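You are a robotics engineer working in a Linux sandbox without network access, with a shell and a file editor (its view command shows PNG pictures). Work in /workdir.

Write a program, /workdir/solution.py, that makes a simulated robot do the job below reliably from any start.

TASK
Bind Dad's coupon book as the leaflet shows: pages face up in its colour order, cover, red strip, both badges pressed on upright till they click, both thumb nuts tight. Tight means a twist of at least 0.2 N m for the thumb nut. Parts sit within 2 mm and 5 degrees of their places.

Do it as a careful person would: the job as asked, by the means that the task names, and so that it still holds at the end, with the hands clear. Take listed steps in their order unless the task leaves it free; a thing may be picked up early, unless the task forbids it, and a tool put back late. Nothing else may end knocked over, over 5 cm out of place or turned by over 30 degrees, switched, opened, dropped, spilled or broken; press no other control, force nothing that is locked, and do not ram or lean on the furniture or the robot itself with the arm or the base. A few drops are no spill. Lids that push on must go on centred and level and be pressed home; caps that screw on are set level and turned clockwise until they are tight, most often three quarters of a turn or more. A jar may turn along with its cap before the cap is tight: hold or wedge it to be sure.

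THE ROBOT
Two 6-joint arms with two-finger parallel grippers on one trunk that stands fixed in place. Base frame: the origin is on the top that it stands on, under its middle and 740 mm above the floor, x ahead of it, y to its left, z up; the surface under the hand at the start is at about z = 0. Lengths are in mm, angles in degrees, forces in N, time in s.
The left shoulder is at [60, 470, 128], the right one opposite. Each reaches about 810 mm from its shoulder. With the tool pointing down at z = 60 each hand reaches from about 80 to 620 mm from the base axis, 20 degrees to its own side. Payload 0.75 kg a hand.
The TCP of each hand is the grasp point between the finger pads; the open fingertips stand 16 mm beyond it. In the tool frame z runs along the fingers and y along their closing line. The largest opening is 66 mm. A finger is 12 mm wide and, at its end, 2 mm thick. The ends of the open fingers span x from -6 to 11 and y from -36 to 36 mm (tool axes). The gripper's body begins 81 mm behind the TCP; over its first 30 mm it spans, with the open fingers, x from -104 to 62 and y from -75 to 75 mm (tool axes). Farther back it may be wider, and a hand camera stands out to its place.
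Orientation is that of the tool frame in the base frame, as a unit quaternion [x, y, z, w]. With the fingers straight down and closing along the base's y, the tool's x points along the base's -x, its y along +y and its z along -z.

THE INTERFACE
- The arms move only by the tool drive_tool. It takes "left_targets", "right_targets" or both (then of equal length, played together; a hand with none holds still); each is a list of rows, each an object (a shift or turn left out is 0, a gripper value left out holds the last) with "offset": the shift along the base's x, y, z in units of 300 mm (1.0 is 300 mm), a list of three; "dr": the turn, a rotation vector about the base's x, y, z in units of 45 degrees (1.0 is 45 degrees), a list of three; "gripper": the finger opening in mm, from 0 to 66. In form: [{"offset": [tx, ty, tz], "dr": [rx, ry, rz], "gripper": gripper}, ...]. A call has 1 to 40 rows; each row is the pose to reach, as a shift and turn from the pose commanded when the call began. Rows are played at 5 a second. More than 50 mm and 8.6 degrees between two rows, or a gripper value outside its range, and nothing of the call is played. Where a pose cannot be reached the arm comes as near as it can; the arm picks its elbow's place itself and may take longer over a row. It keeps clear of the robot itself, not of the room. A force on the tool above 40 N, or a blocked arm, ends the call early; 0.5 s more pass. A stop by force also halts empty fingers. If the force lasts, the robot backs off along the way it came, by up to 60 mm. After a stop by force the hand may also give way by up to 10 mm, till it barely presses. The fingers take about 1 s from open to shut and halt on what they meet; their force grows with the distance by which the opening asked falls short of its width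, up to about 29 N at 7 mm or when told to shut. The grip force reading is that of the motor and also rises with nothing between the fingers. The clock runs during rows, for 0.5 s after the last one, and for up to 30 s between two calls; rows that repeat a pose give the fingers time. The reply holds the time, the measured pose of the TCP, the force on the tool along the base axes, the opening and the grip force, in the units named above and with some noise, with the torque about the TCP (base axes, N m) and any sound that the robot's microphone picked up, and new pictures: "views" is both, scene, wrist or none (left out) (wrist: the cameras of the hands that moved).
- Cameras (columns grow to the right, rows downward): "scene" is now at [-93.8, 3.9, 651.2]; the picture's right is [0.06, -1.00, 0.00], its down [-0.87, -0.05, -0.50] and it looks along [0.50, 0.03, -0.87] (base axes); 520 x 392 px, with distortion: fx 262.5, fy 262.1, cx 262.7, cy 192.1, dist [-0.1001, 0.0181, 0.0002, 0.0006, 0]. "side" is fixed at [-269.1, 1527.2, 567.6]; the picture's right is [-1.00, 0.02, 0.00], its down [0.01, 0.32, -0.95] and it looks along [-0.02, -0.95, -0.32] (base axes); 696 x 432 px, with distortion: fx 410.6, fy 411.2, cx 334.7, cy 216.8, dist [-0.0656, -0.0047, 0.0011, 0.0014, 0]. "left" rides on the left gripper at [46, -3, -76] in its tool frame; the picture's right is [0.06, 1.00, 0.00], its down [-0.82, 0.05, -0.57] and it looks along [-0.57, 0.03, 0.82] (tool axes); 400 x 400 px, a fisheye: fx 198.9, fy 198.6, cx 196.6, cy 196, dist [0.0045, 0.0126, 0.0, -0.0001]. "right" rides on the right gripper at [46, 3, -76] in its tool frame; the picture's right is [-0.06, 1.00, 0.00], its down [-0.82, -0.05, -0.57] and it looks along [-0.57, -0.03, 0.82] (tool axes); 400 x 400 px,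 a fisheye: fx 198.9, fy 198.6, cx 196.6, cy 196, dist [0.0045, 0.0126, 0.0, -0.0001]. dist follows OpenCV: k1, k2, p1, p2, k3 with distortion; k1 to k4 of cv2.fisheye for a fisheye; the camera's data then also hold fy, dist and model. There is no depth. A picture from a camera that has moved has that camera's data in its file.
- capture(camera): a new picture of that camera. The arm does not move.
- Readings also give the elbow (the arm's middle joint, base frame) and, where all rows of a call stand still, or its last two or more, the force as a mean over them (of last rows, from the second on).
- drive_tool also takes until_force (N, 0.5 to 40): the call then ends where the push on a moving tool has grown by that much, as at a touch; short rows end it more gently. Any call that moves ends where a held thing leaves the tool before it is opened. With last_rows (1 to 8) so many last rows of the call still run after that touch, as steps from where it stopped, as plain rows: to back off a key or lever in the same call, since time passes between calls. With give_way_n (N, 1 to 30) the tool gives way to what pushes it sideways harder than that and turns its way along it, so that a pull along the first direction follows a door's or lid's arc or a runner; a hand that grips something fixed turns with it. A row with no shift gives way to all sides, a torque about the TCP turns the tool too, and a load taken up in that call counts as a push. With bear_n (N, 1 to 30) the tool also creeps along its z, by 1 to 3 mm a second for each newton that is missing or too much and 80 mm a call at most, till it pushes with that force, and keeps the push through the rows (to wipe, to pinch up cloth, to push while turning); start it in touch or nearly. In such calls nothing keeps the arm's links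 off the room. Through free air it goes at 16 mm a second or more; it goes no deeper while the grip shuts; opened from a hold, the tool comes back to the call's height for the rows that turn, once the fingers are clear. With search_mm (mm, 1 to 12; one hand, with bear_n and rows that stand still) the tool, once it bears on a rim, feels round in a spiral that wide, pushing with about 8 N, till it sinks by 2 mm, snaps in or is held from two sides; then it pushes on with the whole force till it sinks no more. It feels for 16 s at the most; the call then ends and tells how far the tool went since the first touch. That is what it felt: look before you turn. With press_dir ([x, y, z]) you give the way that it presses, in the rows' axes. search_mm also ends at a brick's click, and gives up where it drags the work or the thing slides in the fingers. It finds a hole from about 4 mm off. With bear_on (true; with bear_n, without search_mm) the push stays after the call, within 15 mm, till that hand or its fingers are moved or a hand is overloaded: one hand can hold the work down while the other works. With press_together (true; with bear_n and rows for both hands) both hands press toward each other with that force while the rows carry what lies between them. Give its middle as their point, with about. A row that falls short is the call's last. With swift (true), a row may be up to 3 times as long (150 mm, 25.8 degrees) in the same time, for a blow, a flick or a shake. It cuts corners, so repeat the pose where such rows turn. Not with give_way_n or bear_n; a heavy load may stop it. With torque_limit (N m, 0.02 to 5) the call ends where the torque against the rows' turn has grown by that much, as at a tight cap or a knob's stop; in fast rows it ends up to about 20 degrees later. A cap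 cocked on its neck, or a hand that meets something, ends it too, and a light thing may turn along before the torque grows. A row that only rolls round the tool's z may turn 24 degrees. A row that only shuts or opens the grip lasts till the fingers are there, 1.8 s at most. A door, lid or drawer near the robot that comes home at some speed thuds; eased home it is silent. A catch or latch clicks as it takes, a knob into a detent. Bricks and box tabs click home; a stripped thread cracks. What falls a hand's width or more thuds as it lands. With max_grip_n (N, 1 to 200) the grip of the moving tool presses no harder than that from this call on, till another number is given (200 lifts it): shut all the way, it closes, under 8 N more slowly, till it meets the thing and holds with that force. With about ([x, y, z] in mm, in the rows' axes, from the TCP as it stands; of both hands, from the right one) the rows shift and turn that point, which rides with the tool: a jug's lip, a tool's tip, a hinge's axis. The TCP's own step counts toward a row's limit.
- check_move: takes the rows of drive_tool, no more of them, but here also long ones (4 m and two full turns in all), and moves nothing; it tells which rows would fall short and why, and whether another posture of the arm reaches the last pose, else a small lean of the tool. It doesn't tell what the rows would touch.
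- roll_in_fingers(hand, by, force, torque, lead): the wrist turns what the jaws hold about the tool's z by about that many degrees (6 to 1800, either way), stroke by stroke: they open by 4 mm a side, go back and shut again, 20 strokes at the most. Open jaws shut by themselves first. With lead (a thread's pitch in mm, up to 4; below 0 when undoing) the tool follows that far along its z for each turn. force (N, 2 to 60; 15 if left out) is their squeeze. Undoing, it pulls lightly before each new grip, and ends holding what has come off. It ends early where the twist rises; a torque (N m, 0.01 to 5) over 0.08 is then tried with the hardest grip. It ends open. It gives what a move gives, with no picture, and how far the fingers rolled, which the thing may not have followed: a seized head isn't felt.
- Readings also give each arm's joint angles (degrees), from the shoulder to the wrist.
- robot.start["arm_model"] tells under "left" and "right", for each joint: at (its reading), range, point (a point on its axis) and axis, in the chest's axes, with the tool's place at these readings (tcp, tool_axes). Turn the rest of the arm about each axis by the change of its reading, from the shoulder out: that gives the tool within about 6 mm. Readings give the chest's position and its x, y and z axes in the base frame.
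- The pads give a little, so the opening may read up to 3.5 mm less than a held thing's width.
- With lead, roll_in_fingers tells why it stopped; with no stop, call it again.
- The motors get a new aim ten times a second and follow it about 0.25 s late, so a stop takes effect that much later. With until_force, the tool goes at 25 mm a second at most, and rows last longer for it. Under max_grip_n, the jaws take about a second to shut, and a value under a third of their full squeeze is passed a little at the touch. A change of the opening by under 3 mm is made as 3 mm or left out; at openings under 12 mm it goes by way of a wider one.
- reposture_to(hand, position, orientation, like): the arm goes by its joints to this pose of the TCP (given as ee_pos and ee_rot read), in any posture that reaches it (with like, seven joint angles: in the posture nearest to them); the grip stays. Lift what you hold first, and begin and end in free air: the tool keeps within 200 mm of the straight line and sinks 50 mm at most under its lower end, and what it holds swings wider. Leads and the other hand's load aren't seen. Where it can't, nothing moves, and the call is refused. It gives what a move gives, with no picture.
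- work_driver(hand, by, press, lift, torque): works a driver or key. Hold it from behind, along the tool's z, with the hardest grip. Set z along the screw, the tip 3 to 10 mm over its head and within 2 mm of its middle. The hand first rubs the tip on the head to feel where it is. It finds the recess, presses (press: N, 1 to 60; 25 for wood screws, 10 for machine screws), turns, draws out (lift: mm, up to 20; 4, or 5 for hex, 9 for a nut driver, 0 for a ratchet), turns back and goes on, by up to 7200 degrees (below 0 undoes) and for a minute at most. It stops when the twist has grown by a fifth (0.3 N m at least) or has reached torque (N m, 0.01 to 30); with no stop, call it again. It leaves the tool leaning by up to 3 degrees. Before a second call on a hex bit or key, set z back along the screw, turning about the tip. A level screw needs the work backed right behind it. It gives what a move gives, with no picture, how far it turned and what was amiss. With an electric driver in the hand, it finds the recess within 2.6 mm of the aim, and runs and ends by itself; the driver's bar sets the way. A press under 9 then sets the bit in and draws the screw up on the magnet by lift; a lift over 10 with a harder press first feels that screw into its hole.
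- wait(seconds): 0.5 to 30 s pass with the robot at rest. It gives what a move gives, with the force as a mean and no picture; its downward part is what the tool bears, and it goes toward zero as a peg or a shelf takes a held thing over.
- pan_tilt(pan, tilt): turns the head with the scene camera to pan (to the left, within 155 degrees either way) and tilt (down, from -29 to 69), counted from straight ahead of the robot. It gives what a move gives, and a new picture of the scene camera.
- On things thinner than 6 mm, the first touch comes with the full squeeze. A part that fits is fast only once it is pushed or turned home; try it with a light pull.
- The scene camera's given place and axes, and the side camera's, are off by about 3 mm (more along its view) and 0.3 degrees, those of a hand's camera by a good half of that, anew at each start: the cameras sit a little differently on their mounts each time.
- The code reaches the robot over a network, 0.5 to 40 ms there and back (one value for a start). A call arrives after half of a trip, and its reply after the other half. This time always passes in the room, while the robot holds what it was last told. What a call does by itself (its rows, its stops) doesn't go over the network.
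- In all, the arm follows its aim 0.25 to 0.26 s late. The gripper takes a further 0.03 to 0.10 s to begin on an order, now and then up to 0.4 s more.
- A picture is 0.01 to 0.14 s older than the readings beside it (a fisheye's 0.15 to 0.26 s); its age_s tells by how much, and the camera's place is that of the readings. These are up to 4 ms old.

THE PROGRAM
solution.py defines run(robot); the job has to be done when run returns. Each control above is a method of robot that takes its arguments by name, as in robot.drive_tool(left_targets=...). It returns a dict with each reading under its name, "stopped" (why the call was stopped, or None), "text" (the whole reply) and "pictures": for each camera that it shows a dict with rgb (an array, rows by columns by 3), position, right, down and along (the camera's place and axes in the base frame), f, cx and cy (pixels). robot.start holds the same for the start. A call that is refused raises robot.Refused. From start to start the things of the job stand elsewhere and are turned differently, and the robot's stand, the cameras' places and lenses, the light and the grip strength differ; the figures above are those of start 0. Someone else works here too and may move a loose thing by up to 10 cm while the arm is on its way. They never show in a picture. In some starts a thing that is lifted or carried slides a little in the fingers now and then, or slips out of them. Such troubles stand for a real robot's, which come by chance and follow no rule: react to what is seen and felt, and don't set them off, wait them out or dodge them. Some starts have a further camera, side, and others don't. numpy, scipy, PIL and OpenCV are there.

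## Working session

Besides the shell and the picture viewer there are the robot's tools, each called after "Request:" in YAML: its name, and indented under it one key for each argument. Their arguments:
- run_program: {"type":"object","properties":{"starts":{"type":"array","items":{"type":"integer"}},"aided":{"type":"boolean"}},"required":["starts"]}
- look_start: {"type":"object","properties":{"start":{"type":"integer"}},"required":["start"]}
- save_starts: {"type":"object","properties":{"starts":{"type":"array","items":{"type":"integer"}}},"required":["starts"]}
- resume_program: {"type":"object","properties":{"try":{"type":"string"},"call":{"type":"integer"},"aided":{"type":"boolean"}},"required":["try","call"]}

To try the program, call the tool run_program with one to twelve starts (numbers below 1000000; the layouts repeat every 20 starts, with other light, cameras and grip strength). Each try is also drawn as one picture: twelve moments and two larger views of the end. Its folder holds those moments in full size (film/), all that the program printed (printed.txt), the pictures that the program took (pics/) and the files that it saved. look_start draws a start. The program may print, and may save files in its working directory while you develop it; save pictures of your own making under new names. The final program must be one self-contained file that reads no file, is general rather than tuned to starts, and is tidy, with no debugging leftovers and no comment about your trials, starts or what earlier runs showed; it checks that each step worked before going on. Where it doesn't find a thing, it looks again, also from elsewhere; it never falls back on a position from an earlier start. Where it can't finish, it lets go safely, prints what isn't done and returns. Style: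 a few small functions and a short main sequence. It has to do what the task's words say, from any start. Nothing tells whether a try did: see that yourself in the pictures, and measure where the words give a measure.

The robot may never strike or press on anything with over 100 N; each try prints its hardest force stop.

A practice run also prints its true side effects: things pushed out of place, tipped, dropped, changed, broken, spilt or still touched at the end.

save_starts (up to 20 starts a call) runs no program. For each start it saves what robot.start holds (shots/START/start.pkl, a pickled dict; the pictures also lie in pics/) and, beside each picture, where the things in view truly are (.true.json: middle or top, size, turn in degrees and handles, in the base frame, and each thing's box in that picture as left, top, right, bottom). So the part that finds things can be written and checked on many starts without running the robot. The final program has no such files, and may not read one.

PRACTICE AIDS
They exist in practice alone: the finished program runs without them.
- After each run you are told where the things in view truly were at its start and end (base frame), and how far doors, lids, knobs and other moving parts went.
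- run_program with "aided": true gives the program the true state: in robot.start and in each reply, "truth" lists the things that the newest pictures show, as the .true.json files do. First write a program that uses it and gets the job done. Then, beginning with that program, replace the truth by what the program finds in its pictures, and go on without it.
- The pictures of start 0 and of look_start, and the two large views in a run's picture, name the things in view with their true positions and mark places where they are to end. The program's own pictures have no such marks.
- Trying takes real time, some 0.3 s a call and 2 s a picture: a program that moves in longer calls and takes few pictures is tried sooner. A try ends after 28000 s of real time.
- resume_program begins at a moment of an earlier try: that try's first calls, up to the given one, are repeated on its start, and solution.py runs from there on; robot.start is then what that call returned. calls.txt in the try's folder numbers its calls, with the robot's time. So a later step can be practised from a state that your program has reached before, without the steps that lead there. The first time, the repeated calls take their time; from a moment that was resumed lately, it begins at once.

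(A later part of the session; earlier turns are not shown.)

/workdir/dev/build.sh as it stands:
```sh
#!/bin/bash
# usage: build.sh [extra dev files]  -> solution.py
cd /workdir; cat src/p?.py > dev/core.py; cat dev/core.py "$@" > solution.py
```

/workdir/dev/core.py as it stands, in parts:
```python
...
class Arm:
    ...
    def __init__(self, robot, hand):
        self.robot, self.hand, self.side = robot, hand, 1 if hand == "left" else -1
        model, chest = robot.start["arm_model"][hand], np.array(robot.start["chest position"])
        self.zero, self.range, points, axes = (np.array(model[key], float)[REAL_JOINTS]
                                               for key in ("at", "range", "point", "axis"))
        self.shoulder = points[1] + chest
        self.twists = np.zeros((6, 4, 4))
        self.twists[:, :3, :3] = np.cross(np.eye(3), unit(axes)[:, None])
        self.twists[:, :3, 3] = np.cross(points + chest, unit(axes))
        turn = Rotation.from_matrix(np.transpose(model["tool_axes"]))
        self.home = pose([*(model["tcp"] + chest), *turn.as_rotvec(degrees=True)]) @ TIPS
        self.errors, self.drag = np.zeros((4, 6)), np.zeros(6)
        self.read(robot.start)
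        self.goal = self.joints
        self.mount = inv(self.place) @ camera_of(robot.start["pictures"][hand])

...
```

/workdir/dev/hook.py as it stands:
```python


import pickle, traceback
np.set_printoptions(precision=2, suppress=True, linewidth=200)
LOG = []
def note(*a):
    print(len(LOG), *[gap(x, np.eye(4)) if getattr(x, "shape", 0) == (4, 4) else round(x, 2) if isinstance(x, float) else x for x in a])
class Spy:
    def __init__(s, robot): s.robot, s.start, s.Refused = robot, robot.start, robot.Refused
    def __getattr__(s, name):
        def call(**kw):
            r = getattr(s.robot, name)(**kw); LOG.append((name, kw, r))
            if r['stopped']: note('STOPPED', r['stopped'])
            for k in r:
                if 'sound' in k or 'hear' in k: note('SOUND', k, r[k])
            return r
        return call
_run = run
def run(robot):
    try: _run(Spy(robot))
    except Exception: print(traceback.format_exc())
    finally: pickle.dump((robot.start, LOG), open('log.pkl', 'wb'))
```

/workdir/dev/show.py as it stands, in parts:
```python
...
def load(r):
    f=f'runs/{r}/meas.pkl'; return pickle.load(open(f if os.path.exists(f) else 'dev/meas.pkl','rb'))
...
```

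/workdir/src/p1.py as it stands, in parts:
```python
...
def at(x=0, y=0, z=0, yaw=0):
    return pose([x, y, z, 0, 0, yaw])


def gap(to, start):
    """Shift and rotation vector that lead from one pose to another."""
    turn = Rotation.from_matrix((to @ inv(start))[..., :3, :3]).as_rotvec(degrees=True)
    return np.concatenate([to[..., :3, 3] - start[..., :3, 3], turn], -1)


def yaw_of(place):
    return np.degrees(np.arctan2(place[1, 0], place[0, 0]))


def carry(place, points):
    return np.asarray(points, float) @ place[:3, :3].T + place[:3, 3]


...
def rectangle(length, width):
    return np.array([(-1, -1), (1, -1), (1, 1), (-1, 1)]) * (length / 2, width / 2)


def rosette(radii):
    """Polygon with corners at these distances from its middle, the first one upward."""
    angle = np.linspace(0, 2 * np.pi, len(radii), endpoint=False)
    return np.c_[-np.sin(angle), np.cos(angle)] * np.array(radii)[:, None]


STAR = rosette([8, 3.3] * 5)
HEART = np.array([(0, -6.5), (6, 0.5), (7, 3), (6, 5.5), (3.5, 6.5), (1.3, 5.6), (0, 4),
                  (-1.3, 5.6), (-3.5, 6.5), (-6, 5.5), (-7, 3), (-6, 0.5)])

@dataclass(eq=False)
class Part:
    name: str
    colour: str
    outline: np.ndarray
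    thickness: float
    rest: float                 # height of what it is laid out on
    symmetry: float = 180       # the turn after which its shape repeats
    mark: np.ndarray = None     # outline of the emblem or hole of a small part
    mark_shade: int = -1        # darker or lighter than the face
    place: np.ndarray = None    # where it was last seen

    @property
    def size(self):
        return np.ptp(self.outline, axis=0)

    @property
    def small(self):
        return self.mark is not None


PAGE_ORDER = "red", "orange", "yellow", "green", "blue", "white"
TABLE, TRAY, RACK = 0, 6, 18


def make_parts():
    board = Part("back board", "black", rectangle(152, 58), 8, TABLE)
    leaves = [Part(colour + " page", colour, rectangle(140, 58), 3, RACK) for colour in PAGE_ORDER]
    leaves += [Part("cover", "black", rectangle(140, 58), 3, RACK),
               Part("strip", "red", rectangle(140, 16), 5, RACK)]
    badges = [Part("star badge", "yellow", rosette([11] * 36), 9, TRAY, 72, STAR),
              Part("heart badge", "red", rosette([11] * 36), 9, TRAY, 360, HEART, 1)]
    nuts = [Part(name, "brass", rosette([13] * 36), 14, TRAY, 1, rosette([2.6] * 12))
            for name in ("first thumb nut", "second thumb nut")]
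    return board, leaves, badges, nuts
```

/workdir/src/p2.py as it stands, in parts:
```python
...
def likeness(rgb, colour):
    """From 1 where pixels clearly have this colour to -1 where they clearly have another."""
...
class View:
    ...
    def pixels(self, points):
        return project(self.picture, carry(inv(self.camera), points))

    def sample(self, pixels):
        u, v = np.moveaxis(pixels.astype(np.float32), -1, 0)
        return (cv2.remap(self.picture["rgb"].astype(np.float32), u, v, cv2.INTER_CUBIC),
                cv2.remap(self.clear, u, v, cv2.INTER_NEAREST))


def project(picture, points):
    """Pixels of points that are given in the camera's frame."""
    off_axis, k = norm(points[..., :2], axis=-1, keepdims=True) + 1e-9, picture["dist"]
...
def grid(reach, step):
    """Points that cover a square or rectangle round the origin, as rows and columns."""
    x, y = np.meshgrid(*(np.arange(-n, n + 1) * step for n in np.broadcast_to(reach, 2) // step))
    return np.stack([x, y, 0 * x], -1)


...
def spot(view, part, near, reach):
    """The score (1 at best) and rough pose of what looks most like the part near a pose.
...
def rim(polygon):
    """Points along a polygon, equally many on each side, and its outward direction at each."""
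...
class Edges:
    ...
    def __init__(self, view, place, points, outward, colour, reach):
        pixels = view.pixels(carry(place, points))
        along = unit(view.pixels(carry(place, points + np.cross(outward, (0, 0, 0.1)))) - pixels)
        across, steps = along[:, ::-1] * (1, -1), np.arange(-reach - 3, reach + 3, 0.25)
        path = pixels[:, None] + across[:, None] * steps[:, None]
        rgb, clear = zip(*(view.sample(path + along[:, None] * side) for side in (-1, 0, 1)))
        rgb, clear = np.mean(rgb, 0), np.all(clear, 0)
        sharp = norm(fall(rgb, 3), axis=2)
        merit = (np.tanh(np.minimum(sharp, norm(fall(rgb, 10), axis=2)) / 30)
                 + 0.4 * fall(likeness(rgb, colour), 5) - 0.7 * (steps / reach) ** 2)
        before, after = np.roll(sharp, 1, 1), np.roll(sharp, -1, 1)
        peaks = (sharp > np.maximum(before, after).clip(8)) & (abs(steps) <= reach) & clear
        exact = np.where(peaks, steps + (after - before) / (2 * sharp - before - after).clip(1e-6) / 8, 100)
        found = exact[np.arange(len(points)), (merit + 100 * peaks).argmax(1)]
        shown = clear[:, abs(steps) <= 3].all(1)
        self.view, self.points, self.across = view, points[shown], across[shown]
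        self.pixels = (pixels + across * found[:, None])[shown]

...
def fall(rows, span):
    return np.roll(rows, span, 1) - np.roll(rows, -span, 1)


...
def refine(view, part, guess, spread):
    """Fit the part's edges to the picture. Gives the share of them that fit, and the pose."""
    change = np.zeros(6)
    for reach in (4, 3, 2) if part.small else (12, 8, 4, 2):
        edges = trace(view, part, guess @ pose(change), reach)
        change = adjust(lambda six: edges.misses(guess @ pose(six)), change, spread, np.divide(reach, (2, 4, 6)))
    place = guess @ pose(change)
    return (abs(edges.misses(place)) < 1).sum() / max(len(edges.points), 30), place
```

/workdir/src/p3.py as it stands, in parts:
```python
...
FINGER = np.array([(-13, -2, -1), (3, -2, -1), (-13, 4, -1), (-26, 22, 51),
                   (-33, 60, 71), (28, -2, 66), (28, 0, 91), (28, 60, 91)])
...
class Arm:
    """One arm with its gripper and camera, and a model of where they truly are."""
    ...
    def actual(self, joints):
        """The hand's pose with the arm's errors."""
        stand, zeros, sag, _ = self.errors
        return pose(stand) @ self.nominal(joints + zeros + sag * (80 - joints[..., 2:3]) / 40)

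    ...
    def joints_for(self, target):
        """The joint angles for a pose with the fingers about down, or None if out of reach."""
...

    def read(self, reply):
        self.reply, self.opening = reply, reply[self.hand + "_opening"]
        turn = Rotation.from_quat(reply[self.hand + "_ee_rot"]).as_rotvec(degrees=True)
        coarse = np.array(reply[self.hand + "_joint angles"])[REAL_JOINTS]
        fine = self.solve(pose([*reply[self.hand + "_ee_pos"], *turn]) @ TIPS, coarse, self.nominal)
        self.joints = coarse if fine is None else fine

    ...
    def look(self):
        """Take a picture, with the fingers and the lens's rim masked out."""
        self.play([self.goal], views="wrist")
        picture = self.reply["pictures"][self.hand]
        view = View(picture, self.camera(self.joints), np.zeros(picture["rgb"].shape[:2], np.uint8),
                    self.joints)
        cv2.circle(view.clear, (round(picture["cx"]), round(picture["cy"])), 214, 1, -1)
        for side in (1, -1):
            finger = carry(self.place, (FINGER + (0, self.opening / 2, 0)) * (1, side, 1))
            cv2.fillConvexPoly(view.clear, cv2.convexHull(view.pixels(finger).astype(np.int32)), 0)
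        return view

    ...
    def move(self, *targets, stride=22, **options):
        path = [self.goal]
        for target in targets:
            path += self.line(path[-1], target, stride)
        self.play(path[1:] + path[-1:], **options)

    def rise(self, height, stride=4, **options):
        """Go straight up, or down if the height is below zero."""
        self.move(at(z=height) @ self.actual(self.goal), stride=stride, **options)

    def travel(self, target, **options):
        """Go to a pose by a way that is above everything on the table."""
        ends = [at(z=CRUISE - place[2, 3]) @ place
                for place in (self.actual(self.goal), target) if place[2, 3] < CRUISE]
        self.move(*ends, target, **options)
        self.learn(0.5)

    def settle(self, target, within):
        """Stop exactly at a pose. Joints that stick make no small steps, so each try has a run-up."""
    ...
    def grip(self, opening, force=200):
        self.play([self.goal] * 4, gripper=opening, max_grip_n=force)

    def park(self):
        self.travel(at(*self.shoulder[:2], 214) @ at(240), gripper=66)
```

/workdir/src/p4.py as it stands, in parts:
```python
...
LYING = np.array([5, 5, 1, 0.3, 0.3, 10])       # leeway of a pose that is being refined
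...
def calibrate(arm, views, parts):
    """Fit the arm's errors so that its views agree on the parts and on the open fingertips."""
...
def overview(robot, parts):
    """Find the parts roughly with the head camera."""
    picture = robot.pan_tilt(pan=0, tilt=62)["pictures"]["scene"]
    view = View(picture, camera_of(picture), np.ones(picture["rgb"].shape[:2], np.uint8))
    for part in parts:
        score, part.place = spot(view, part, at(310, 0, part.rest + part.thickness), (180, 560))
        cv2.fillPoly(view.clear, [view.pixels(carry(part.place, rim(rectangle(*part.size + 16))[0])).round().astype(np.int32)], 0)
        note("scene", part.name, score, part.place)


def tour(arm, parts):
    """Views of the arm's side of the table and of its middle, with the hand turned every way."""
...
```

View /workdir/v/a.png

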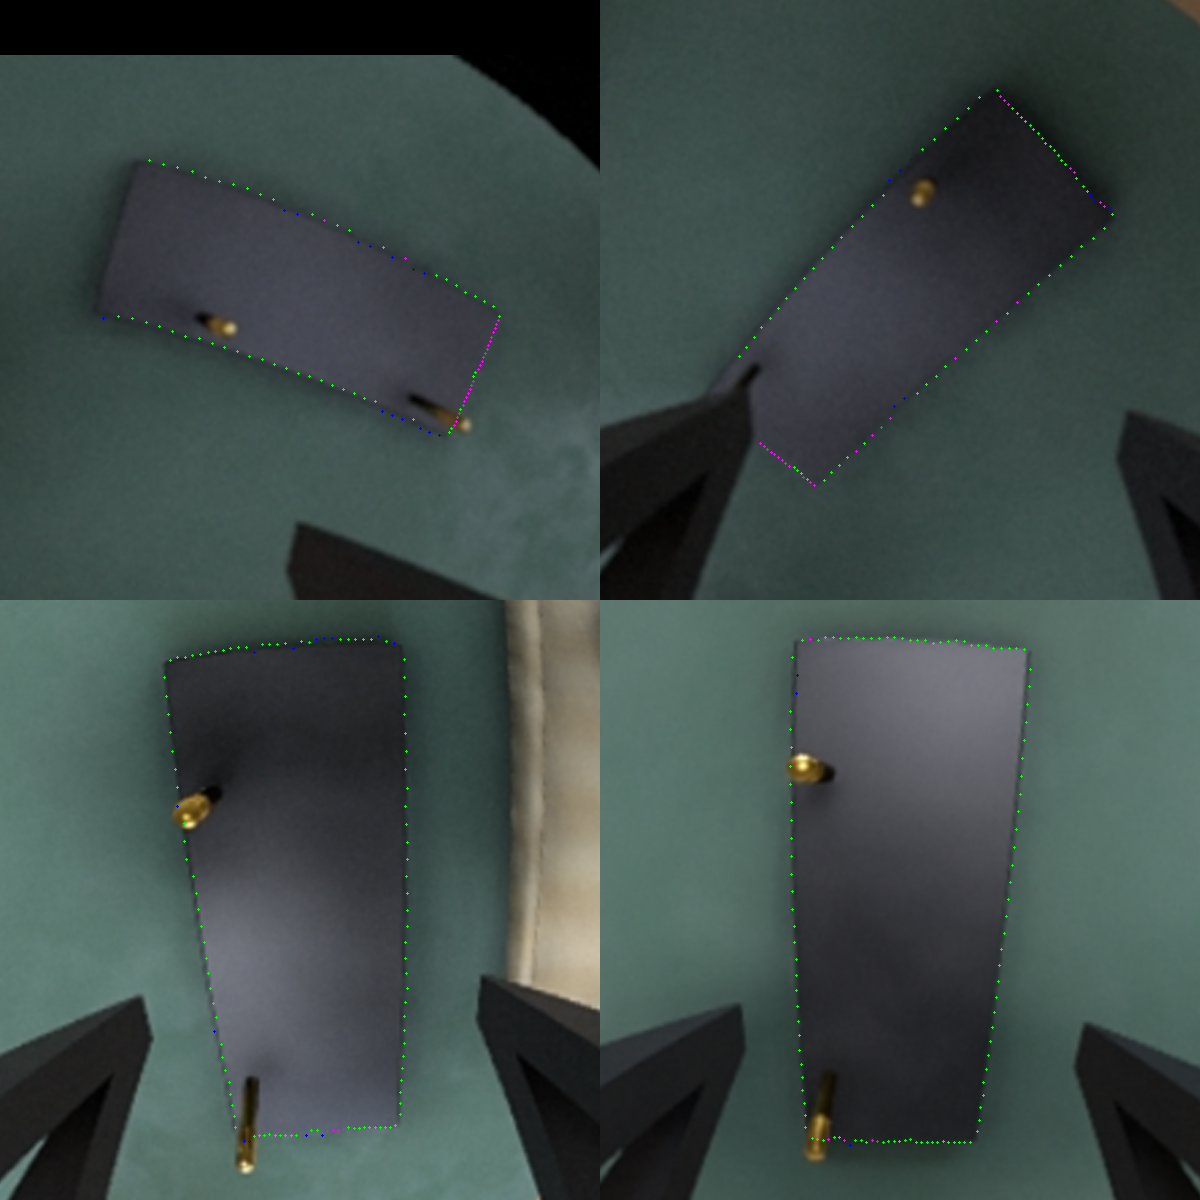

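```bash
cd /workdir && cat > dev/t13.py <<'E'
from off import *
import json,glob
st,L=pickle.load(open('runs/012_start1/log.pkl','rb'))
print(st['arm_model']['left']['range'], [k for k in L[5][2]])
print(L[18][2]['text'][:900])
for d in sorted(glob.glob('shots/*'),key=lambda d:int(d.split('/')[1]))[:20]:
    T=json.load(open(glob.glob(d+'/**/*scene*.true.json',recursive=True)[0]))
    T=T if isinstance(T,list) else T['things']
    trays=[t for t in T if 'tray' in t['name']]; o=[]
    for t in T:
        if 'nut' in t['name'] or 'badge' in t['name']:
            tr=min(trays,key=lambda r:norm(np.subtract(r['centre'],t['centre'])))
            q=carry(inv(at(*tr['centre'],tr['yaw'])),t['centre'])[:2]
            o.append((t['name'][:5],(np.array(tr['size'][:2])/2-abs(q)).round().astype(int).tolist(),int(t['yaw'])))
    print(d[6:],o)
print(trays[0])
E
python3 dev/t13.py; grep settle runs/008_start1/printed.txt | head -24
```

```text
[[-175.0, 175.0], [-104.0, 70.0], [0.0, 0.0], [2.0, 178.0], [-175.0, 175.0], [-105.0, 126.0], [-175.0, 175.0]] ['stopped', 'text', 'clock', 'left_ee_pos', 'left_ee_rot', 'left_ft_force', 'left_mean force', 'left_torque', 'left_opening', 'left_grasp_force', 'left_joint angles', 'left_elbow', 'right_ee_pos', 'right_ee_rot', 'right_ft_force', 'right_mean force', 'right_torque', 'right_opening', 'right_grasp_force', 'right_joint angles', 'right_elbow', "left joints allow a turn about the tool's z of", 'chest position', 'chest axes', 'head pan, tilt', 'truth', 'pictures']
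clock: 247.3
left_ee_pos: [241.0, -0.9, 58.0]
left_ee_rot: [-0.021, 1.0, 0.0, 0.008]
left_ft_force: [1.1, -3.2, 11.9]
left_mean force: [0.77, -3.97, 12.25]
left_torque: [0.05, 0.11, 0.0]
left_opening: 56.8
left_grasp_force: 31.6
left_joint angles: [69.3, 33.8, 0.0, 73.0, -0.8, 72.9, 71.8]
left_elbow: [137.1, 267.9, 344.0]
right_ee_pos: [301.0, -469.8, 241.2]
right_ee_rot: [-0.015, 1.0, 0.005, -0.008]
right_ft_force: [-4.1, 1.0, -4.6]
right_mean force: [-4.03, 0.52, -4.72]
right_torque: [0.04, -0.28, -0.02]
right_opening: 65.9
right_grasp_force: 0.1
right_joint angles: [-0.5, -21.7, 0.0, 109.4, 0.6, 93.3, -2.2]
right_elbow: [4.1, -469.8, 429.1]
left joints allow a turn about the tool's z of: [240.0, -100.0]
chest position: [0.1, -0.0, 128.0]
chest axes: [[1.0, 0.0, 0.0001], [0.0, 1.0, 0.0], [-0.0001, 0.0, 1.0]]
head pan, tilt: [0.0, 62.0]
0 [('star ', [54, 45], -88), ('thumb', [118, -41], 20), ('heart', [37, 45], -90), ('thumb', [37, 140], -90)]
1 [('star ', [55, 45], -91), ('thumb', [66, 21], -51), ('heart', [37, 45], -89), ('thumb', [37, 140], -89)]
2 [('star ', [55, 45], -90), ('thumb', [147, -36], -105), ('heart', [38, 45], -89), ('thumb', [37, 140], -89)]
3 [('star ', [55, 46], -93), ('thumb', [112, -14], -114), ('heart', [37, 45], -89), ('thumb', [37, 140], -89)]
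4 [('star ', [54, 46], -90), ('thumb', [61, 32], -5), ('heart', [37, 45], -91), ('thumb', [37, 140], -91)]
5 [('star ', [56, 44], -87), ('thumb', [41, 30], -115), ('heart', [36, 45], -90), ('thumb', [37, 140], -90)]
6 [('star ', [55, 45], -88), ('thumb', [36, 22], -41), ('heart', [37, 45], -90), ('thumb', [37, 140], -90)]
7 [('star ', [55, 45], -100), ('thumb', [49, 84], -173), ('heart', [36, 46], -91), ('thumb', [36, 139], -91)]
8 [('star ', [55, 46], -97), ('thumb', [35, 86], 30), ('heart', [37, 45], -90), ('thumb', [37, 140], -90)]
9 [('star ', [55, 45], -90), ('thumb', [121, -31], 107), ('heart', [37, 45], -90), ('thumb', [37, 140], -90)]
10 [('star ', [55, 45], -100), ('thumb', [127, -41], 175), ('heart', [37, 45], -90), ('thumb', [37, 140], -90)]
11 [('star ', [55, 45], -87), ('thumb', [37, 82], 168), ('heart', [37, 45], -90), ('thumb', [37, 140], -90)]
12 [('star ', [54, 47], -91), ('thumb', [34, 84], 28), ('heart', [37, 45], -90), ('thumb', [37, 140], -90)]
13 [('star ', [54, 45], -92), ('thumb', [38, 55], -91), ('heart', [36, 45], -91), ('thumb', [37, 140], -91)]
14 [('star ', [54, 45], -98), ('thumb', [55, 50], 93), ('heart', [38, 44], -90), ('thumb', [37, 141], -90)]
15 [('star ', [56, 44], -88), ('thumb', [120, -45], -157), ('heart', [37, 45], -90), ('thumb', [37, 140], -90)]
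16 [('star ', [55, 44], -89), ('thumb', [33, -15], -49), ('heart', [37, 45], -90), ('thumb', [37, 140], -90)]
17 [('star ', [56, 44], -96), ('thumb', [56, 35], -64), ('heart', [37, 46], -93), ('thumb', [37, 139], -93)]
18 [('star ', [55, 45], -93), ('thumb', [56, -27], 38), ('heart', [37, 45], -90), ('thumb', [37, 140], -90)]
19 [('star ', [55, 45], -91), ('thumb', [37, 55], -90), ('heart', [37, 45], -90), ('thumb', [37, 140], -90)]
{'name': 'page tray', 'centre': [353.0, 306.0, 9.0], 'size': [300.0, 290.0, 18.0], 'yaw': -91.0, 'tilt': 0, 'foot_top_z': [0.0, 18.0], 'box': [71, 155, 210, 253]}
40    settle [-1.84 -0.07  1.66  0.23  0.   -0.06]
41    settle [-0.26  0.52  0.97  0.12  0.11 -0.06]
63    settle [-1.4  -2.24 -0.48  0.11 -0.05 -0.26]
64    settle [0.07 0.43 0.5  0.26 0.28 0.06]
75    settle [-0.37 -0.51  0.16  0.15 -0.48 -0.21]
76    settle [-0.11  0.7  -1.04  0.13 -0.02  0.14]
77    settle [-0.72  0.81 -0.23 -0.12  0.42  0.03]
78    settle [ 1.5  -1.23  0.28 -0.09 -0.26  0.02]
79    settle [-1.09 -0.13  0.87  0.13 -0.02 -0.09]
80    settle [ 1.11  0.42  0.47 -0.22 -0.04  0.26]
81    settle [-0.9   0.48  0.47 -0.21 -0.04 -0.2 ]
82    settle [ 1.06 -0.48 -2.63  0.46  0.22  0.03]
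83    settle [ 0.12  0.77 -0.64  0.02 -0.15 -0.2 ]
97    settle [-0.67  0.89  1.04  0.14  0.14  0.21]
108    settle [-0.16 -1.59  0.12 -0.46  0.01 -0.14]
109    settle [ 1.43 -0.7   0.81  0.11  0.04 -0.09]
110    settle [-0.31  1.18 -1.    0.1  -0.07  0.14]
111    settle [ 0.12 -0.71  0.91 -0.26  0.02  0.22]
112    settle [-0.61  0.26  0.7   0.11  0.04 -0.09]
129    settle [ 0.64 -1.87 -1.24 -0.33  0.37  0.22]
130    settle [-0.68 -0.6  -1.03  0.09 -0.34  0.13]
141    settle [ 5.58 -2.83 -3.57 -0.73 -0.2   0.48]
142    settle [ 1.39 -0.2  -1.78 -0.16 -0.05 -0.33]
143    settle [-1.52 -0.31 -0.8  -0.17  0.29 -0.1 ]
```

```bash
cd /workdir && python3 - <<'E'
s=open('src/p1.py').read()
s=s[:s.index('@dataclass(eq=False)')]+'''@dataclass(eq=False)
class Part:
    name: str
    colour: str
    outline: np.ndarray
    thickness: float
    rest: float                 # height of what it is laid out on
    seat: np.ndarray            # its place in the book: the spine toward y, the tabs toward x
    symmetry: float = 180       # the turn after which its shape repeats
    mark: np.ndarray = None     # outline of the emblem or hole of a small part
    mark_shade: int = -1        # darker or lighter than the face
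    place: np.ndarray = None    # where it was last seen

    @property
    def size(self):
        return np.ptp(self.outline, axis=0)

    @property
    def small(self):
        return self.mark is not None


PAGE_ORDER = "red", "orange", "yellow", "green", "blue", "white"
TABLE, TRAY, RACK, POST_TOP = 0, 6, 18, 47
POST_FEET = (-45, 20), (45, 20)
POSTS = Part("posts", "brass", np.array([rosette([2.5] * 36) + foot for foot in POST_FEET]),
             0, 0, at(z=POST_TOP - 2.5))


def make_parts():
    board = Part("back board", "black", rectangle(152, 58), 8, TABLE, at(6, 0, 8))
    leaves = [Part(colour + " page", colour, rectangle(140, 58), 3, RACK, at(z=11 + 3 * index))
              for index, colour in enumerate(PAGE_ORDER)]
    leaves += [Part("cover", "black", rectangle(140, 58), 3, RACK, at(z=29)),
               Part("strip", "red", rectangle(140, 16), 5, RACK, at(0, 20, 34))]
    badges = [Part("star badge", "yellow", rosette([11] * 36), 9, TRAY, at(-54, -12, 38), 72, STAR),
              Part("heart badge", "red", rosette([11] * 36), 9, TRAY, at(54, -12, 38), 360, HEART, 1)]
    nuts = [Part(name, "brass", rosette([13] * 36), 14, TRAY, at(*foot, 48), 1, rosette([2.6] * 12))
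            for name, foot in zip(("first thumb nut", "second thumb nut"), POST_FEET)]
    return board, leaves, badges, nuts


'''
open('src/p1.py','w').write(s)
s=open('src/p2.py').read()
s=s.replace("peaks = (sharp > np.maximum(before, after).clip(8)) & (abs(steps) <= reach) & clear","peaks = (sharp > np.maximum(before, after)) & (merit > 0.3) & (abs(steps) <= reach) & clear")
s=s.replace("+ 0.4 * fall(likeness(rgb, colour), 5) - 0.7 * (steps / reach) ** 2)","+ 0.4 * fall(likeness(rgb, colour), 5))")
s=s.replace("(merit + 100 * peaks).argmax(1)","(100 * peaks + merit - 0.7 * (steps / reach) ** 2).argmax(1)")
s=s.replace("(4, 3, 2) if part.small else (12, 8, 4, 2)","(4, 3, 2) if part.small or part is POSTS else (12, 8, 4, 2)")
s=s.replace('''                cv2.remap(self.clear, u, v, cv2.INTER_NEAREST))
''','''                cv2.remap(self.clear, u, v, cv2.INTER_NEAREST))

    def hide(self, corners):
        cv2.fillConvexPoly(self.clear, cv2.convexHull(self.pixels(corners).round().astype(np.int32)), 0)
''')
open('src/p2.py','w').write(s)
s=open('src/p3.py').read()
s=s.replace('''            finger = carry(self.place, (FINGER + (0, self.opening / 2, 0)) * (1, side, 1))
            cv2.fillConvexPoly(view.clear, cv2.convexHull(view.pixels(finger).astype(np.int32)), 0)
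''','''            view.hide(carry(self.place, (FINGER + (0, self.opening / 2, 0)) * (1, side, 1)))
''')
s=s.replace('''    def read(self, reply):''','''    def handiest(self, *targets):
        """The pose among these that needs the least roll of the wrist."""
        return min(targets, key=lambda target: 999 if (joints := self.joints_for(target)) is None else abs(joints[5]))

    def read(self, reply):''')
open('src/p3.py','w').write(s)
s=open('src/p4.py').read()
s=s.replace("cv2.fillPoly(view.clear, [view.pixels(carry(part.place, rim(rectangle(*part.size + 16))[0])).round().astype(np.int32)], 0)","view.hide(carry(part.place, rim(rectangle(*part.size + 16))[0]))")
open('src/p4.py','w').write(s)
s=open('dev/hook.py').read()
s=s.replace("""            for k in r:
                if 'sound' in k or 'hear' in k: note('SOUND', k, r[k])
""","""            for l in r['text'].split('\\n'):
                if l.split(':')[0] not in KNOWN and not l.startswith(('left_', 'right_', 'stopped')) and 'picture' not in l and 'joints allow' not in l: note('TEXT', l[:300], [k for k in r if k not in KNOWN and not k.startswith(('left', 'right'))])
""").replace("LOG = []","LOG = []; KNOWN = ['', 'clock', 'chest position', 'chest axes', 'head pan, tilt', 'truth', 'pictures', 'text', 'stopped']")
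open('dev/hook.py','w').write(s)
E
cat > dev/x5.py <<'E'
HELD = np.array([5, 2, 3, 2, 6, 2]); ABOUT = at(yaw=180)
def measure(view, part, near, reach=20, spread=LYING):
    score, rough = spot(view, part, near, reach)
    share, place = refine(view, part, rough, spread)
    note(" see", part.name, score, share, place, gap(place, near))
    return place
def level(place, z): return at(*place[:2, 3], z, yaw_of(place))
def facing(view, part):
    def evidence(place):
        if part.name == "back board":
            tips = np.vstack([grid(2, 1) + (x, 20, 36) for x in (-51, 39)])
            rgb, clear = view.sample(view.pixels(carry(place, tips)))
            return ((likeness(rgb, "brass") + 1) * clear).mean()
        return view.sample(view.pixels(carry(place, grid((30, 6), 1) + (0, -17, 0))))[0].std((0, 1)).sum()
    return max(part.place, part.place @ ABOUT, key=evidence)
def pick(arm, part, depth):
    z = part.rest + part.thickness
    for _ in range(2):
        arm.travel(arm.handiest(part.place, part.place @ ABOUT) @ at(z=55), gripper=66)
        view = arm.look()
        part.place = measure(view, part, level(part.place, z), 40)
    if part.size[1] > 50: part.place = facing(view, part)
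    part.place = level(part.place, part.place[2, 3])
    grasp = arm.handiest(part.place, part.place @ ABOUT)
    arm.grip(min(66, part.size[1] + 12))
    arm.settle(grasp @ at(z=8), 1.5)
    arm.rise(-8 - depth)
    held = inv(arm.place) @ part.place
    arm.grip(0)
    note(" gripped", arm.opening, arm.reply[arm.hand + "_grasp_force"], held)
    arm.rise(30, 6)
    return in_hand(arm, part, held)
def in_hand(arm, part, held, view=None):
    share, place = refine(view or arm.look(), part, arm.place @ held, HELD)
    note("  held", share, inv(arm.place) @ place)
    return inv(arm.place) @ place
def posts(view, book):
    sh, P = refine(view, POSTS, book @ POSTS.seat, [1.5, 1.5, .05, .05, .05, 1.5]); P = P @ inv(POSTS.seat)
    note("  posts", sh, P, gap(P, book)); return P
def see_book(arm, book, top):
    arm.travel(book @ at(-20, 0, 80, 180), gripper=66); view = arm.look()
    b = measure(view, top, level(book, 0) @ top.seat, 20, [5, 5, 3, 3, 3, 10]) @ inv(top.seat)
    b = measure(view, top, level(book, 0) @ top.seat) @ inv(top.seat)
    return posts(view, level(b, b[2, 3]))
def run(robot):
    arms = Arm(robot, "left"), Arm(robot, "right")
    board, leaves, badges, nuts = make_parts()
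    for arm in arms: arm.park()
    overview(robot, [board] + leaves + badges + nuts)
    for arm in arms:
        calibrate(arm, list(tour(arm, leaves)), [board] + leaves); arm.park()
    pickle.dump(([a.errors for a in arms], [a.mount for a in arms], [p.place for p in [board] + leaves + badges + nuts]), open('state.pkl', 'wb'))
    nearest = lambda part: min(arms, key=lambda arm: norm(arm.shoulder - part.place[:3, 3]))
    arm = nearest(board)
    book = at(235, np.mean([p.place[1, 3] for p in leaves]) / 2, 0, 180)
    held = pick(arm, board, 5); top = board
    arm.travel(book @ top.seat @ at(z=12) @ inv(held)); arm.rise(-13, 3)
    arm.grip(66); arm.rise(30, 6)
    book = see_book(arm, book, top)
    for leaf in leaves:
        if nearest(leaf) is not arm:
            arm.park(); arm = nearest(leaf); book = see_book(arm, book, top)
        note("=====", leaf.name, arm.reply["clock"])
        held = pick(arm, leaf, 4 if leaf.name == 'strip' else 6)
        for attempt in range(5):
            arm.travel(arm.handiest(*(book @ at(0, 20, 66, yaw) @ at(30) for yaw in (90, -90))))
            view = arm.look(); held = in_hand(arm, leaf, held, view)
            view.hide(carry(arm.place @ held, rim(leaf.outline)[0]))
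            sh, T = refine(view, top, book @ top.seat, LYING * [1, 1, .3, 1, 1, 1]); b = T @ inv(top.seat); note("  cross", sh, gap(b, book))
            book = posts(view, level(b, book[2, 3]))
            over = book @ leaf.seat @ at(z=POST_TOP + 1 + leaf.thickness - leaf.seat[2, 3])
            arm.move(over @ at(z=12) @ inv(held))
            arm.settle(over @ inv(held), 0.5)
            arm.rise(-8, 3)
            held = in_hand(arm, leaf, held)
            g = gap(arm.place @ held, over); note("  PROBE", g)
            if g[2] < -5: break
            arm.rise(15)
        else: return
        while (left := arm.place[2, 3] - book[2, 3] - top.seat[2, 3] - 1.5) > 1:
            arm.rise(-min(left, 9), 3); lag = gap(arm.place, arm.actual(arm.goal)); note("  down", left, lag, gap(arm.place @ held, over))
            if lag[2] > 6: break
        in_hand(arm, leaf, held)
        arm.grip(min(66, leaf.size[1] + 10)); arm.rise(30, 6)
        top = leaf
        book = see_book(arm, book, top)
    arm.park()
E
dev/build.sh dev/x5.py dev/hook.py; python3 -c "import solution"
```

```text
(no output)
```

Request:
run_program:
  starts: [1,3]
  aided: true

```text
start 1: the program ran to its end; ended at 513 s after 234 calls; force stops 0; side effects: bk page5 is still touched; picture: runs/013_start1/film.png
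truly, at the start (base frame, mm): book back board middle [250.0, -65.0, 23.0], turned -1.0 degrees; coupon page middle [336.0, 332.0, 20.0], turned -91.0 degrees; coupon page middle [369.0, 193.0, 20.0], turned -1.0 degrees; coupon page middle [433.0, -323.0, 20.0], turned -89.0 degrees; coupon page middle [246.0, 333.0, 20.0], turned -91.0 degrees; coupon page middle [253.0, -327.0, 20.0], turned -89.0 degrees; coupon page middle [425.0, 331.0, 20.0], turned -91.0 degrees; book front board middle [342.0, -319.0, 22.0], turned -89.0 degrees; spine strip middle [340.0, -212.0, 21.0], turned 1.0 degrees; star badge middle [233.0, 195.0, 11.0], turned -91.0 degrees; thumb nut middle [216.0, -192.0, 13.0], turned -51.0 degrees; heart badge middle [439.0, -159.0, 11.0], turned -89.0 degrees; thumb nut middle [334.0, -161.0, 13.0], turned -89.0 degrees; cover tray middle [341.0, -274.0, 9.0], turned -89.0 degrees; page tray middle [335.0, 288.0, 9.0], turned -91.0 degrees; coupon book leaflet middle [622.0, 20.0, 133.0], turned -89.0 degrees
truly, at the end (base frame, mm): book back board middle [241.0, -36.0, 23.0], turned 178.0 degrees; coupon page middle [241.0, -37.0, 10.0], turned 178.0 degrees; coupon page middle [241.0, -35.0, 13.0], turned 178.0 degrees; coupon page middle [240.0, -37.0, 16.0], turned 178.0 degrees; coupon page middle [237.0, -31.0, 19.0], turned -174.0 degrees; coupon page middle [237.0, -31.0, 22.0], turned -174.0 degrees; coupon page middle [426.0, 330.0, 51.0], turned -91.0 degrees; book front board middle [342.0, -319.0, 22.0], turned -89.0 degrees; spine strip middle [340.0, -212.0, 21.0], turned 1.0 degrees; star badge middle [233.0, 195.0, 11.0], turned -91.0 degrees; thumb nut middle [216.0, -192.0, 13.0], turned -51.0 degrees; heart badge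 middle [439.0, -159.0, 11.0], turned -89.0 degrees; thumb nut middle [334.0, -161.0, 13.0], turned -89.0 degrees; page tray middle [335.0, 288.0, 9.0], turned -91.0 degrees; red t-shirt middle [629.0, 410.0, 35.0], its own corners (two of the hem, then the upper outer ends) [[548.0, 415.0, 2.0], [624.0, 433.0, 1.0], [645.0, 312.0, 1.0], [568.0, 483.0, 3.0]], the middle of its top edge [721.0, 357.0, 2.0], 17% lying open; cover tray middle [341.0, -274.0, 9.0], turned -89.0 degrees
5  0.03 -0.04 -0.   -0.42]
207   posts 0.43 [ 239.15  -26.27    0.74    0.     -0.   -173.86] [-0.02  0.16  0.    0.   -0.   -0.1 ]
210    settle [-1.25  2.71  1.41  1.81  0.16  0.08]
211    settle [ 0.09  0.11  0.74  0.31  0.29 -0.01]
213   held 0.96 [   0.5     0.21    2.9    -0.16   -1.03 -179.97]
213   PROBE [ 0.67  0.55 -7.23 -0.43 -0.34 -0.01]
214   down 19.37 [ 0.56 -0.31  2.05 -0.2  -0.3  -0.02] [  0.36  -0.35 -15.04  -0.32  -0.34  -0.04]
215   down 11.56 [ 0.94  0.45 10.08  0.38 -0.49 -0.03] [  0.73   0.37 -16.     0.27  -0.53  -0.04]
216   held 0.95 [  0.46   0.19   3.52   1.87   2.61 179.92]
220  see blue page 0.78 0.97 [ 239.5   -25.9    23.8     0.51   -0.33 -173.87] [ 0.35  0.38  0.8  -0.2  -0.35 -0.01]
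220  see blue page 0.78 0.96 [ 239.64  -25.89   23.82    0.09   -0.01 -173.87] [ 0.49  0.38  0.82 -0.   -0.06 -0.01]
220   posts 0.65 [ 240.69  -26.81    0.82    0.     -0.   -174.86] [ 1.03 -0.92  0.   -0.   -0.   -1.  ]
223  see blue page 0.79 0.97 [ 244.11  -26.43   24.04    0.13    0.7  -174.47] [ 3.42  0.39  1.04  0.47 -0.06  0.4 ]
223  see blue page 0.79 0.97 [ 244.14  -26.38   24.02    0.07    0.07 -174.47] [ 3.45  0.43  1.02  0.05 -0.04  0.39]
223   posts 0.65 [ 245.31  -27.56    1.02    0.     -0.   -175.93] [ 1.16 -1.2   0.   -0.   -0.   -1.46]
223 ===== white page 493.4
225  see white page 0.84 0.97 [425.39 341.51  21.47   0.1    0.06 -90.87] [-4.61 -2.49  0.47  0.11 -0.02 -3.87]
227  see white page 0.86 0.97 [425.38 341.22  21.38   0.06   0.06 -90.8 ] [-0.01 -0.29  0.38  0.08 -0.    0.06]
230    settle [-0.14 -1.05  0.09 -0.34 -0.49  0.25]
232  gripped 56.8 33.3 [ 1.3   0.22  6.03  0.57 -0.26  0.23]
234   held 0.95 [ 1.55 -0.    7.06  0.78 -0.21  0.2 ]
Traceback (most recent call last):
  File "solution.py", line 614, in run
    try: _run(Spy(robot))
         ~~~~^^^^^^^^^^^^
  File "solution.py", line 573, in run
    arm.travel(arm.handiest(*(book @ at(0, 20, 66, yaw) @ at(30) for yaw in (90, -90))))
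    ~~~~~~~~~~^^^^^^^^^^^^^^^^^^^^^^^^^^^^^^^^^^^^^^^^^^^^^^^^^^^^^^^^^^^^^^^^^^^^^^^^^^
  File "solution.py", line 430, in travel
    self.move(*ends, target, **options)
    ~~~~~~~~~^^^^^^^^^^^^^^^^^^^^^^^^^^
  File "solution.py", line 419, in move
    path += self.line(path[-1], target, stride)
            ~~~~~~~~~^^^^^^^^^^^^^^^^^^^^^^^^^^
  File "solution.py", line 404, in line
    raise Trouble(f"{target[:3, 3].round()} is out of the {self.hand} arm's reach")
<run_path>.Trouble: [249. -77.  85.] is out of the left arm's reach

start 3: the program ran to its end; ended at 728 s after 336 calls; force stops 0; side effects: none; picture: runs/013_start3/film.png
truly, at the start (base frame, mm): book back board middle [239.0, 31.0, 23.0], turned -15.0 degrees; coupon page middle [342.0, 377.0, 20.0], turned -93.0 degrees; coupon page middle [372.0, 236.0, 20.0], turned -3.0 degrees; coupon page middle [437.0, -319.0, 20.0], turned -89.0 degrees; coupon page middle [253.0, 381.0, 20.0], turned -93.0 degrees; coupon page middle [257.0, -323.0, 20.0], turned -89.0 degrees; coupon page middle [432.0, 372.0, 20.0], turned -93.0 degrees; book front board middle [347.0, -315.0, 22.0], turned -89.0 degrees; spine strip middle [345.0, -208.0, 21.0], turned 1.0 degrees; star badge middle [236.0, 243.0, 11.0], turned -93.0 degrees; thumb nut middle [188.0, -311.0, 7.0], turned -114.0 degrees; heart badge middle [444.0, -155.0, 11.0], turned -89.0 degrees; thumb nut middle [339.0, -157.0, 13.0], turned -89.0 degrees; page tray middle [340.0, 333.0, 9.0], turned -93.0 degrees; cover tray middle [346.0, -270.0, 9.0], turned -89.0 degrees; coupon book leaflet middle [620.0, 4.0, 133.0], turned -87.0 degrees
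truly, at the end (base frame, mm): book back board middle [232.0, 20.0, 23.0], turned -179.0 degrees; coupon page middle [232.0, 20.0, 9.0], turned -179.0 degrees; coupon page middle [232.0, 19.0, 12.0], turned -179.0 degrees; coupon page middle [232.0, 20.0, 15.0], turned -179.0 degrees; coupon page middle [232.0, 19.0, 18.0], turned -179.0 degrees; coupon page middle [231.0, 20.0, 21.0], turned -179.0 degrees; coupon page middle [232.0, 21.0, 24.0], turned -179.0 degrees; book front board middle [237.0, 20.0, 29.0], turned -179.0 degrees; spine strip middle [239.0, 0.0, 35.0], turned -179.0 degrees; star badge middle [236.0, 243.0, 11.0], turned -93.0 degrees; thumb nut middle [188.0, -311.0, 7.0], turned -114.0 degrees; heart badge middle [444.0, -155.0, 11.0], turned -89.0 degrees; thumb nut middle [339.0, -157.0, 13.0], turned -89.0 degrees; page tray middle [340.0, 333.0, 9.0], turned -93.0 degrees; cover tray middle [346.0, -270.0, 9.0], turned -89.0 degrees; red t-shirt middle [629.0, 410.0, 35.0], its own corners (two of the hem, then the upper outer ends) [[548.0, 415.0, 2.0], [624.0, 433.0, 1.0], [645.0, 312.0, 1.0], [568.0, 483.0, 3.0]], the middle of its top edge [721.0, 357.0, 2.0], 17% lying open
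 0.07   6.45   0.63   1.3  179.75]
295  see cover 0.84 0.94 [ 233.7    20.23   28.22   -0.45   -0.37 -179.11] [-0.15 -0.32 -0.78 -0.24  0.29  0.24]
295  see cover 0.84 0.92 [ 233.57   20.22   28.32   -0.06    0.   -179.07] [-0.29 -0.32 -0.68  0.    0.04  0.28]
295   posts 0.84 [ 234.28   20.44   -0.68   -0.      0.   -179.14] [ 0.73  0.22 -0.    0.    0.   -0.07]
295 ===== strip 642.4
297  see strip 0.84 1.0 [ 343.13 -205.22   23.08    0.      0.01    1.38] [-0.87 -1.22  0.08  0.    0.01 -1.62]
299  see strip 0.86 1.0 [ 342.97 -205.19   23.     -0.      0.01    1.45] [-0.16  0.04  0.   -0.    0.01  0.07]
302    settle [ 1.68  0.7  -1.55  0.07 -0.05 -0.03]
303    settle [ 0.45 -0.33  0.53 -0.05 -0.05 -0.14]
305  gripped 14.7 32.4 [-0.23 -0.13  3.11 -0.14  0.09 -0.09]
307   held 1.0 [ 0.79  0.03  5.11 -0.22 -0.   -0.2 ]
309   held 1.0 [ 0.99  0.18  6.25 -0.06  0.56 -0.2 ]
309   cross 1.0 [-1.11  0.01  0.18 -0.05  0.01  0.21]
309   posts 0.53 [ 234.04   20.92   -0.68    0.     -0.   -178.88] [ 0.86  0.47  0.   -0.   -0.    0.05]
312    settle [ 0.72 -1.34 -2.36  1.46 -1.83 -0.55]
313    settle [ 0.49  1.04 -0.57  0.57 -0.42  0.32]
314    settle [ 0.32 -0.37 -0.25  0.22 -0.54  0.21]
316   held 1.0 [ 0.94  0.1   6.04  0.03  1.84 -0.11]
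316   PROBE [-0.03  0.89 -0.13 -0.05 -1.09  0.1 ]
319   held 0.98 [ 0.8   0.11  5.9   0.23  1.6  -0.23]
319   cross 1.0 [-0.84 -0.03 -0.   -0.03  0.   -0.21]
319   posts 0.7 [ 234.31   21.34   -0.67    0.     -0.   -178.67] [ 1.11  0.44  0.   -0.   -0.    0.42]
322    settle [ 0.19 -0.91 -0.31  0.47 -1.49  0.17]
323    settle [ 0.59  0.73 -0.49  0.48 -0.08  0.09]
324    settle [ 0.28  0.7   0.91  0.36 -0.09 -0.01]
325    settle [-0.14  0.57 -0.73 -0.11  0.02 -0.12]
327   held 1.0 [ 0.81 -0.    5.78  0.31  4.43 -0.39]
327   PROBE [ 0.06 -0.62 -7.3   0.09 -2.99 -0.2 ]
328   down 9.4 [ 0.42  0.1   3.    0.32 -0.27 -0.07] [  0.38   0.18 -14.13   0.32  -3.11  -0.24]
329   down 2.57 [ 0.42  0.2   5.27  0.32 -0.27 -0.07] [  0.38   0.27 -14.43   0.32  -3.11  -0.24]
330   down 2.27 [ 0.57  0.45  7.51  0.55 -0.39 -0.08] [  0.51   0.51 -14.46   0.55  -3.23  -0.25]
331   held 1.0 [ 1.04  0.03  6.62  0.47  2.2  -0.23]
335  see strip 0.78 1.0 [ 235.56    2.08   37.33    1.54    0.54 -178.25] [ 0.79  0.74  3.33  0.36 -0.99  0.41]
335  see strip 0.78 0.88 [ 236.      1.85   36.45    0.14   -0.   -178.58] [ 1.23  0.5   2.45  0.   -0.09  0.09]
335   posts 0.78 [ 234.97   21.84    2.45   -0.      0.   -179.15] [-0.59 -0.   -0.    0.    0.   -0.57]
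```

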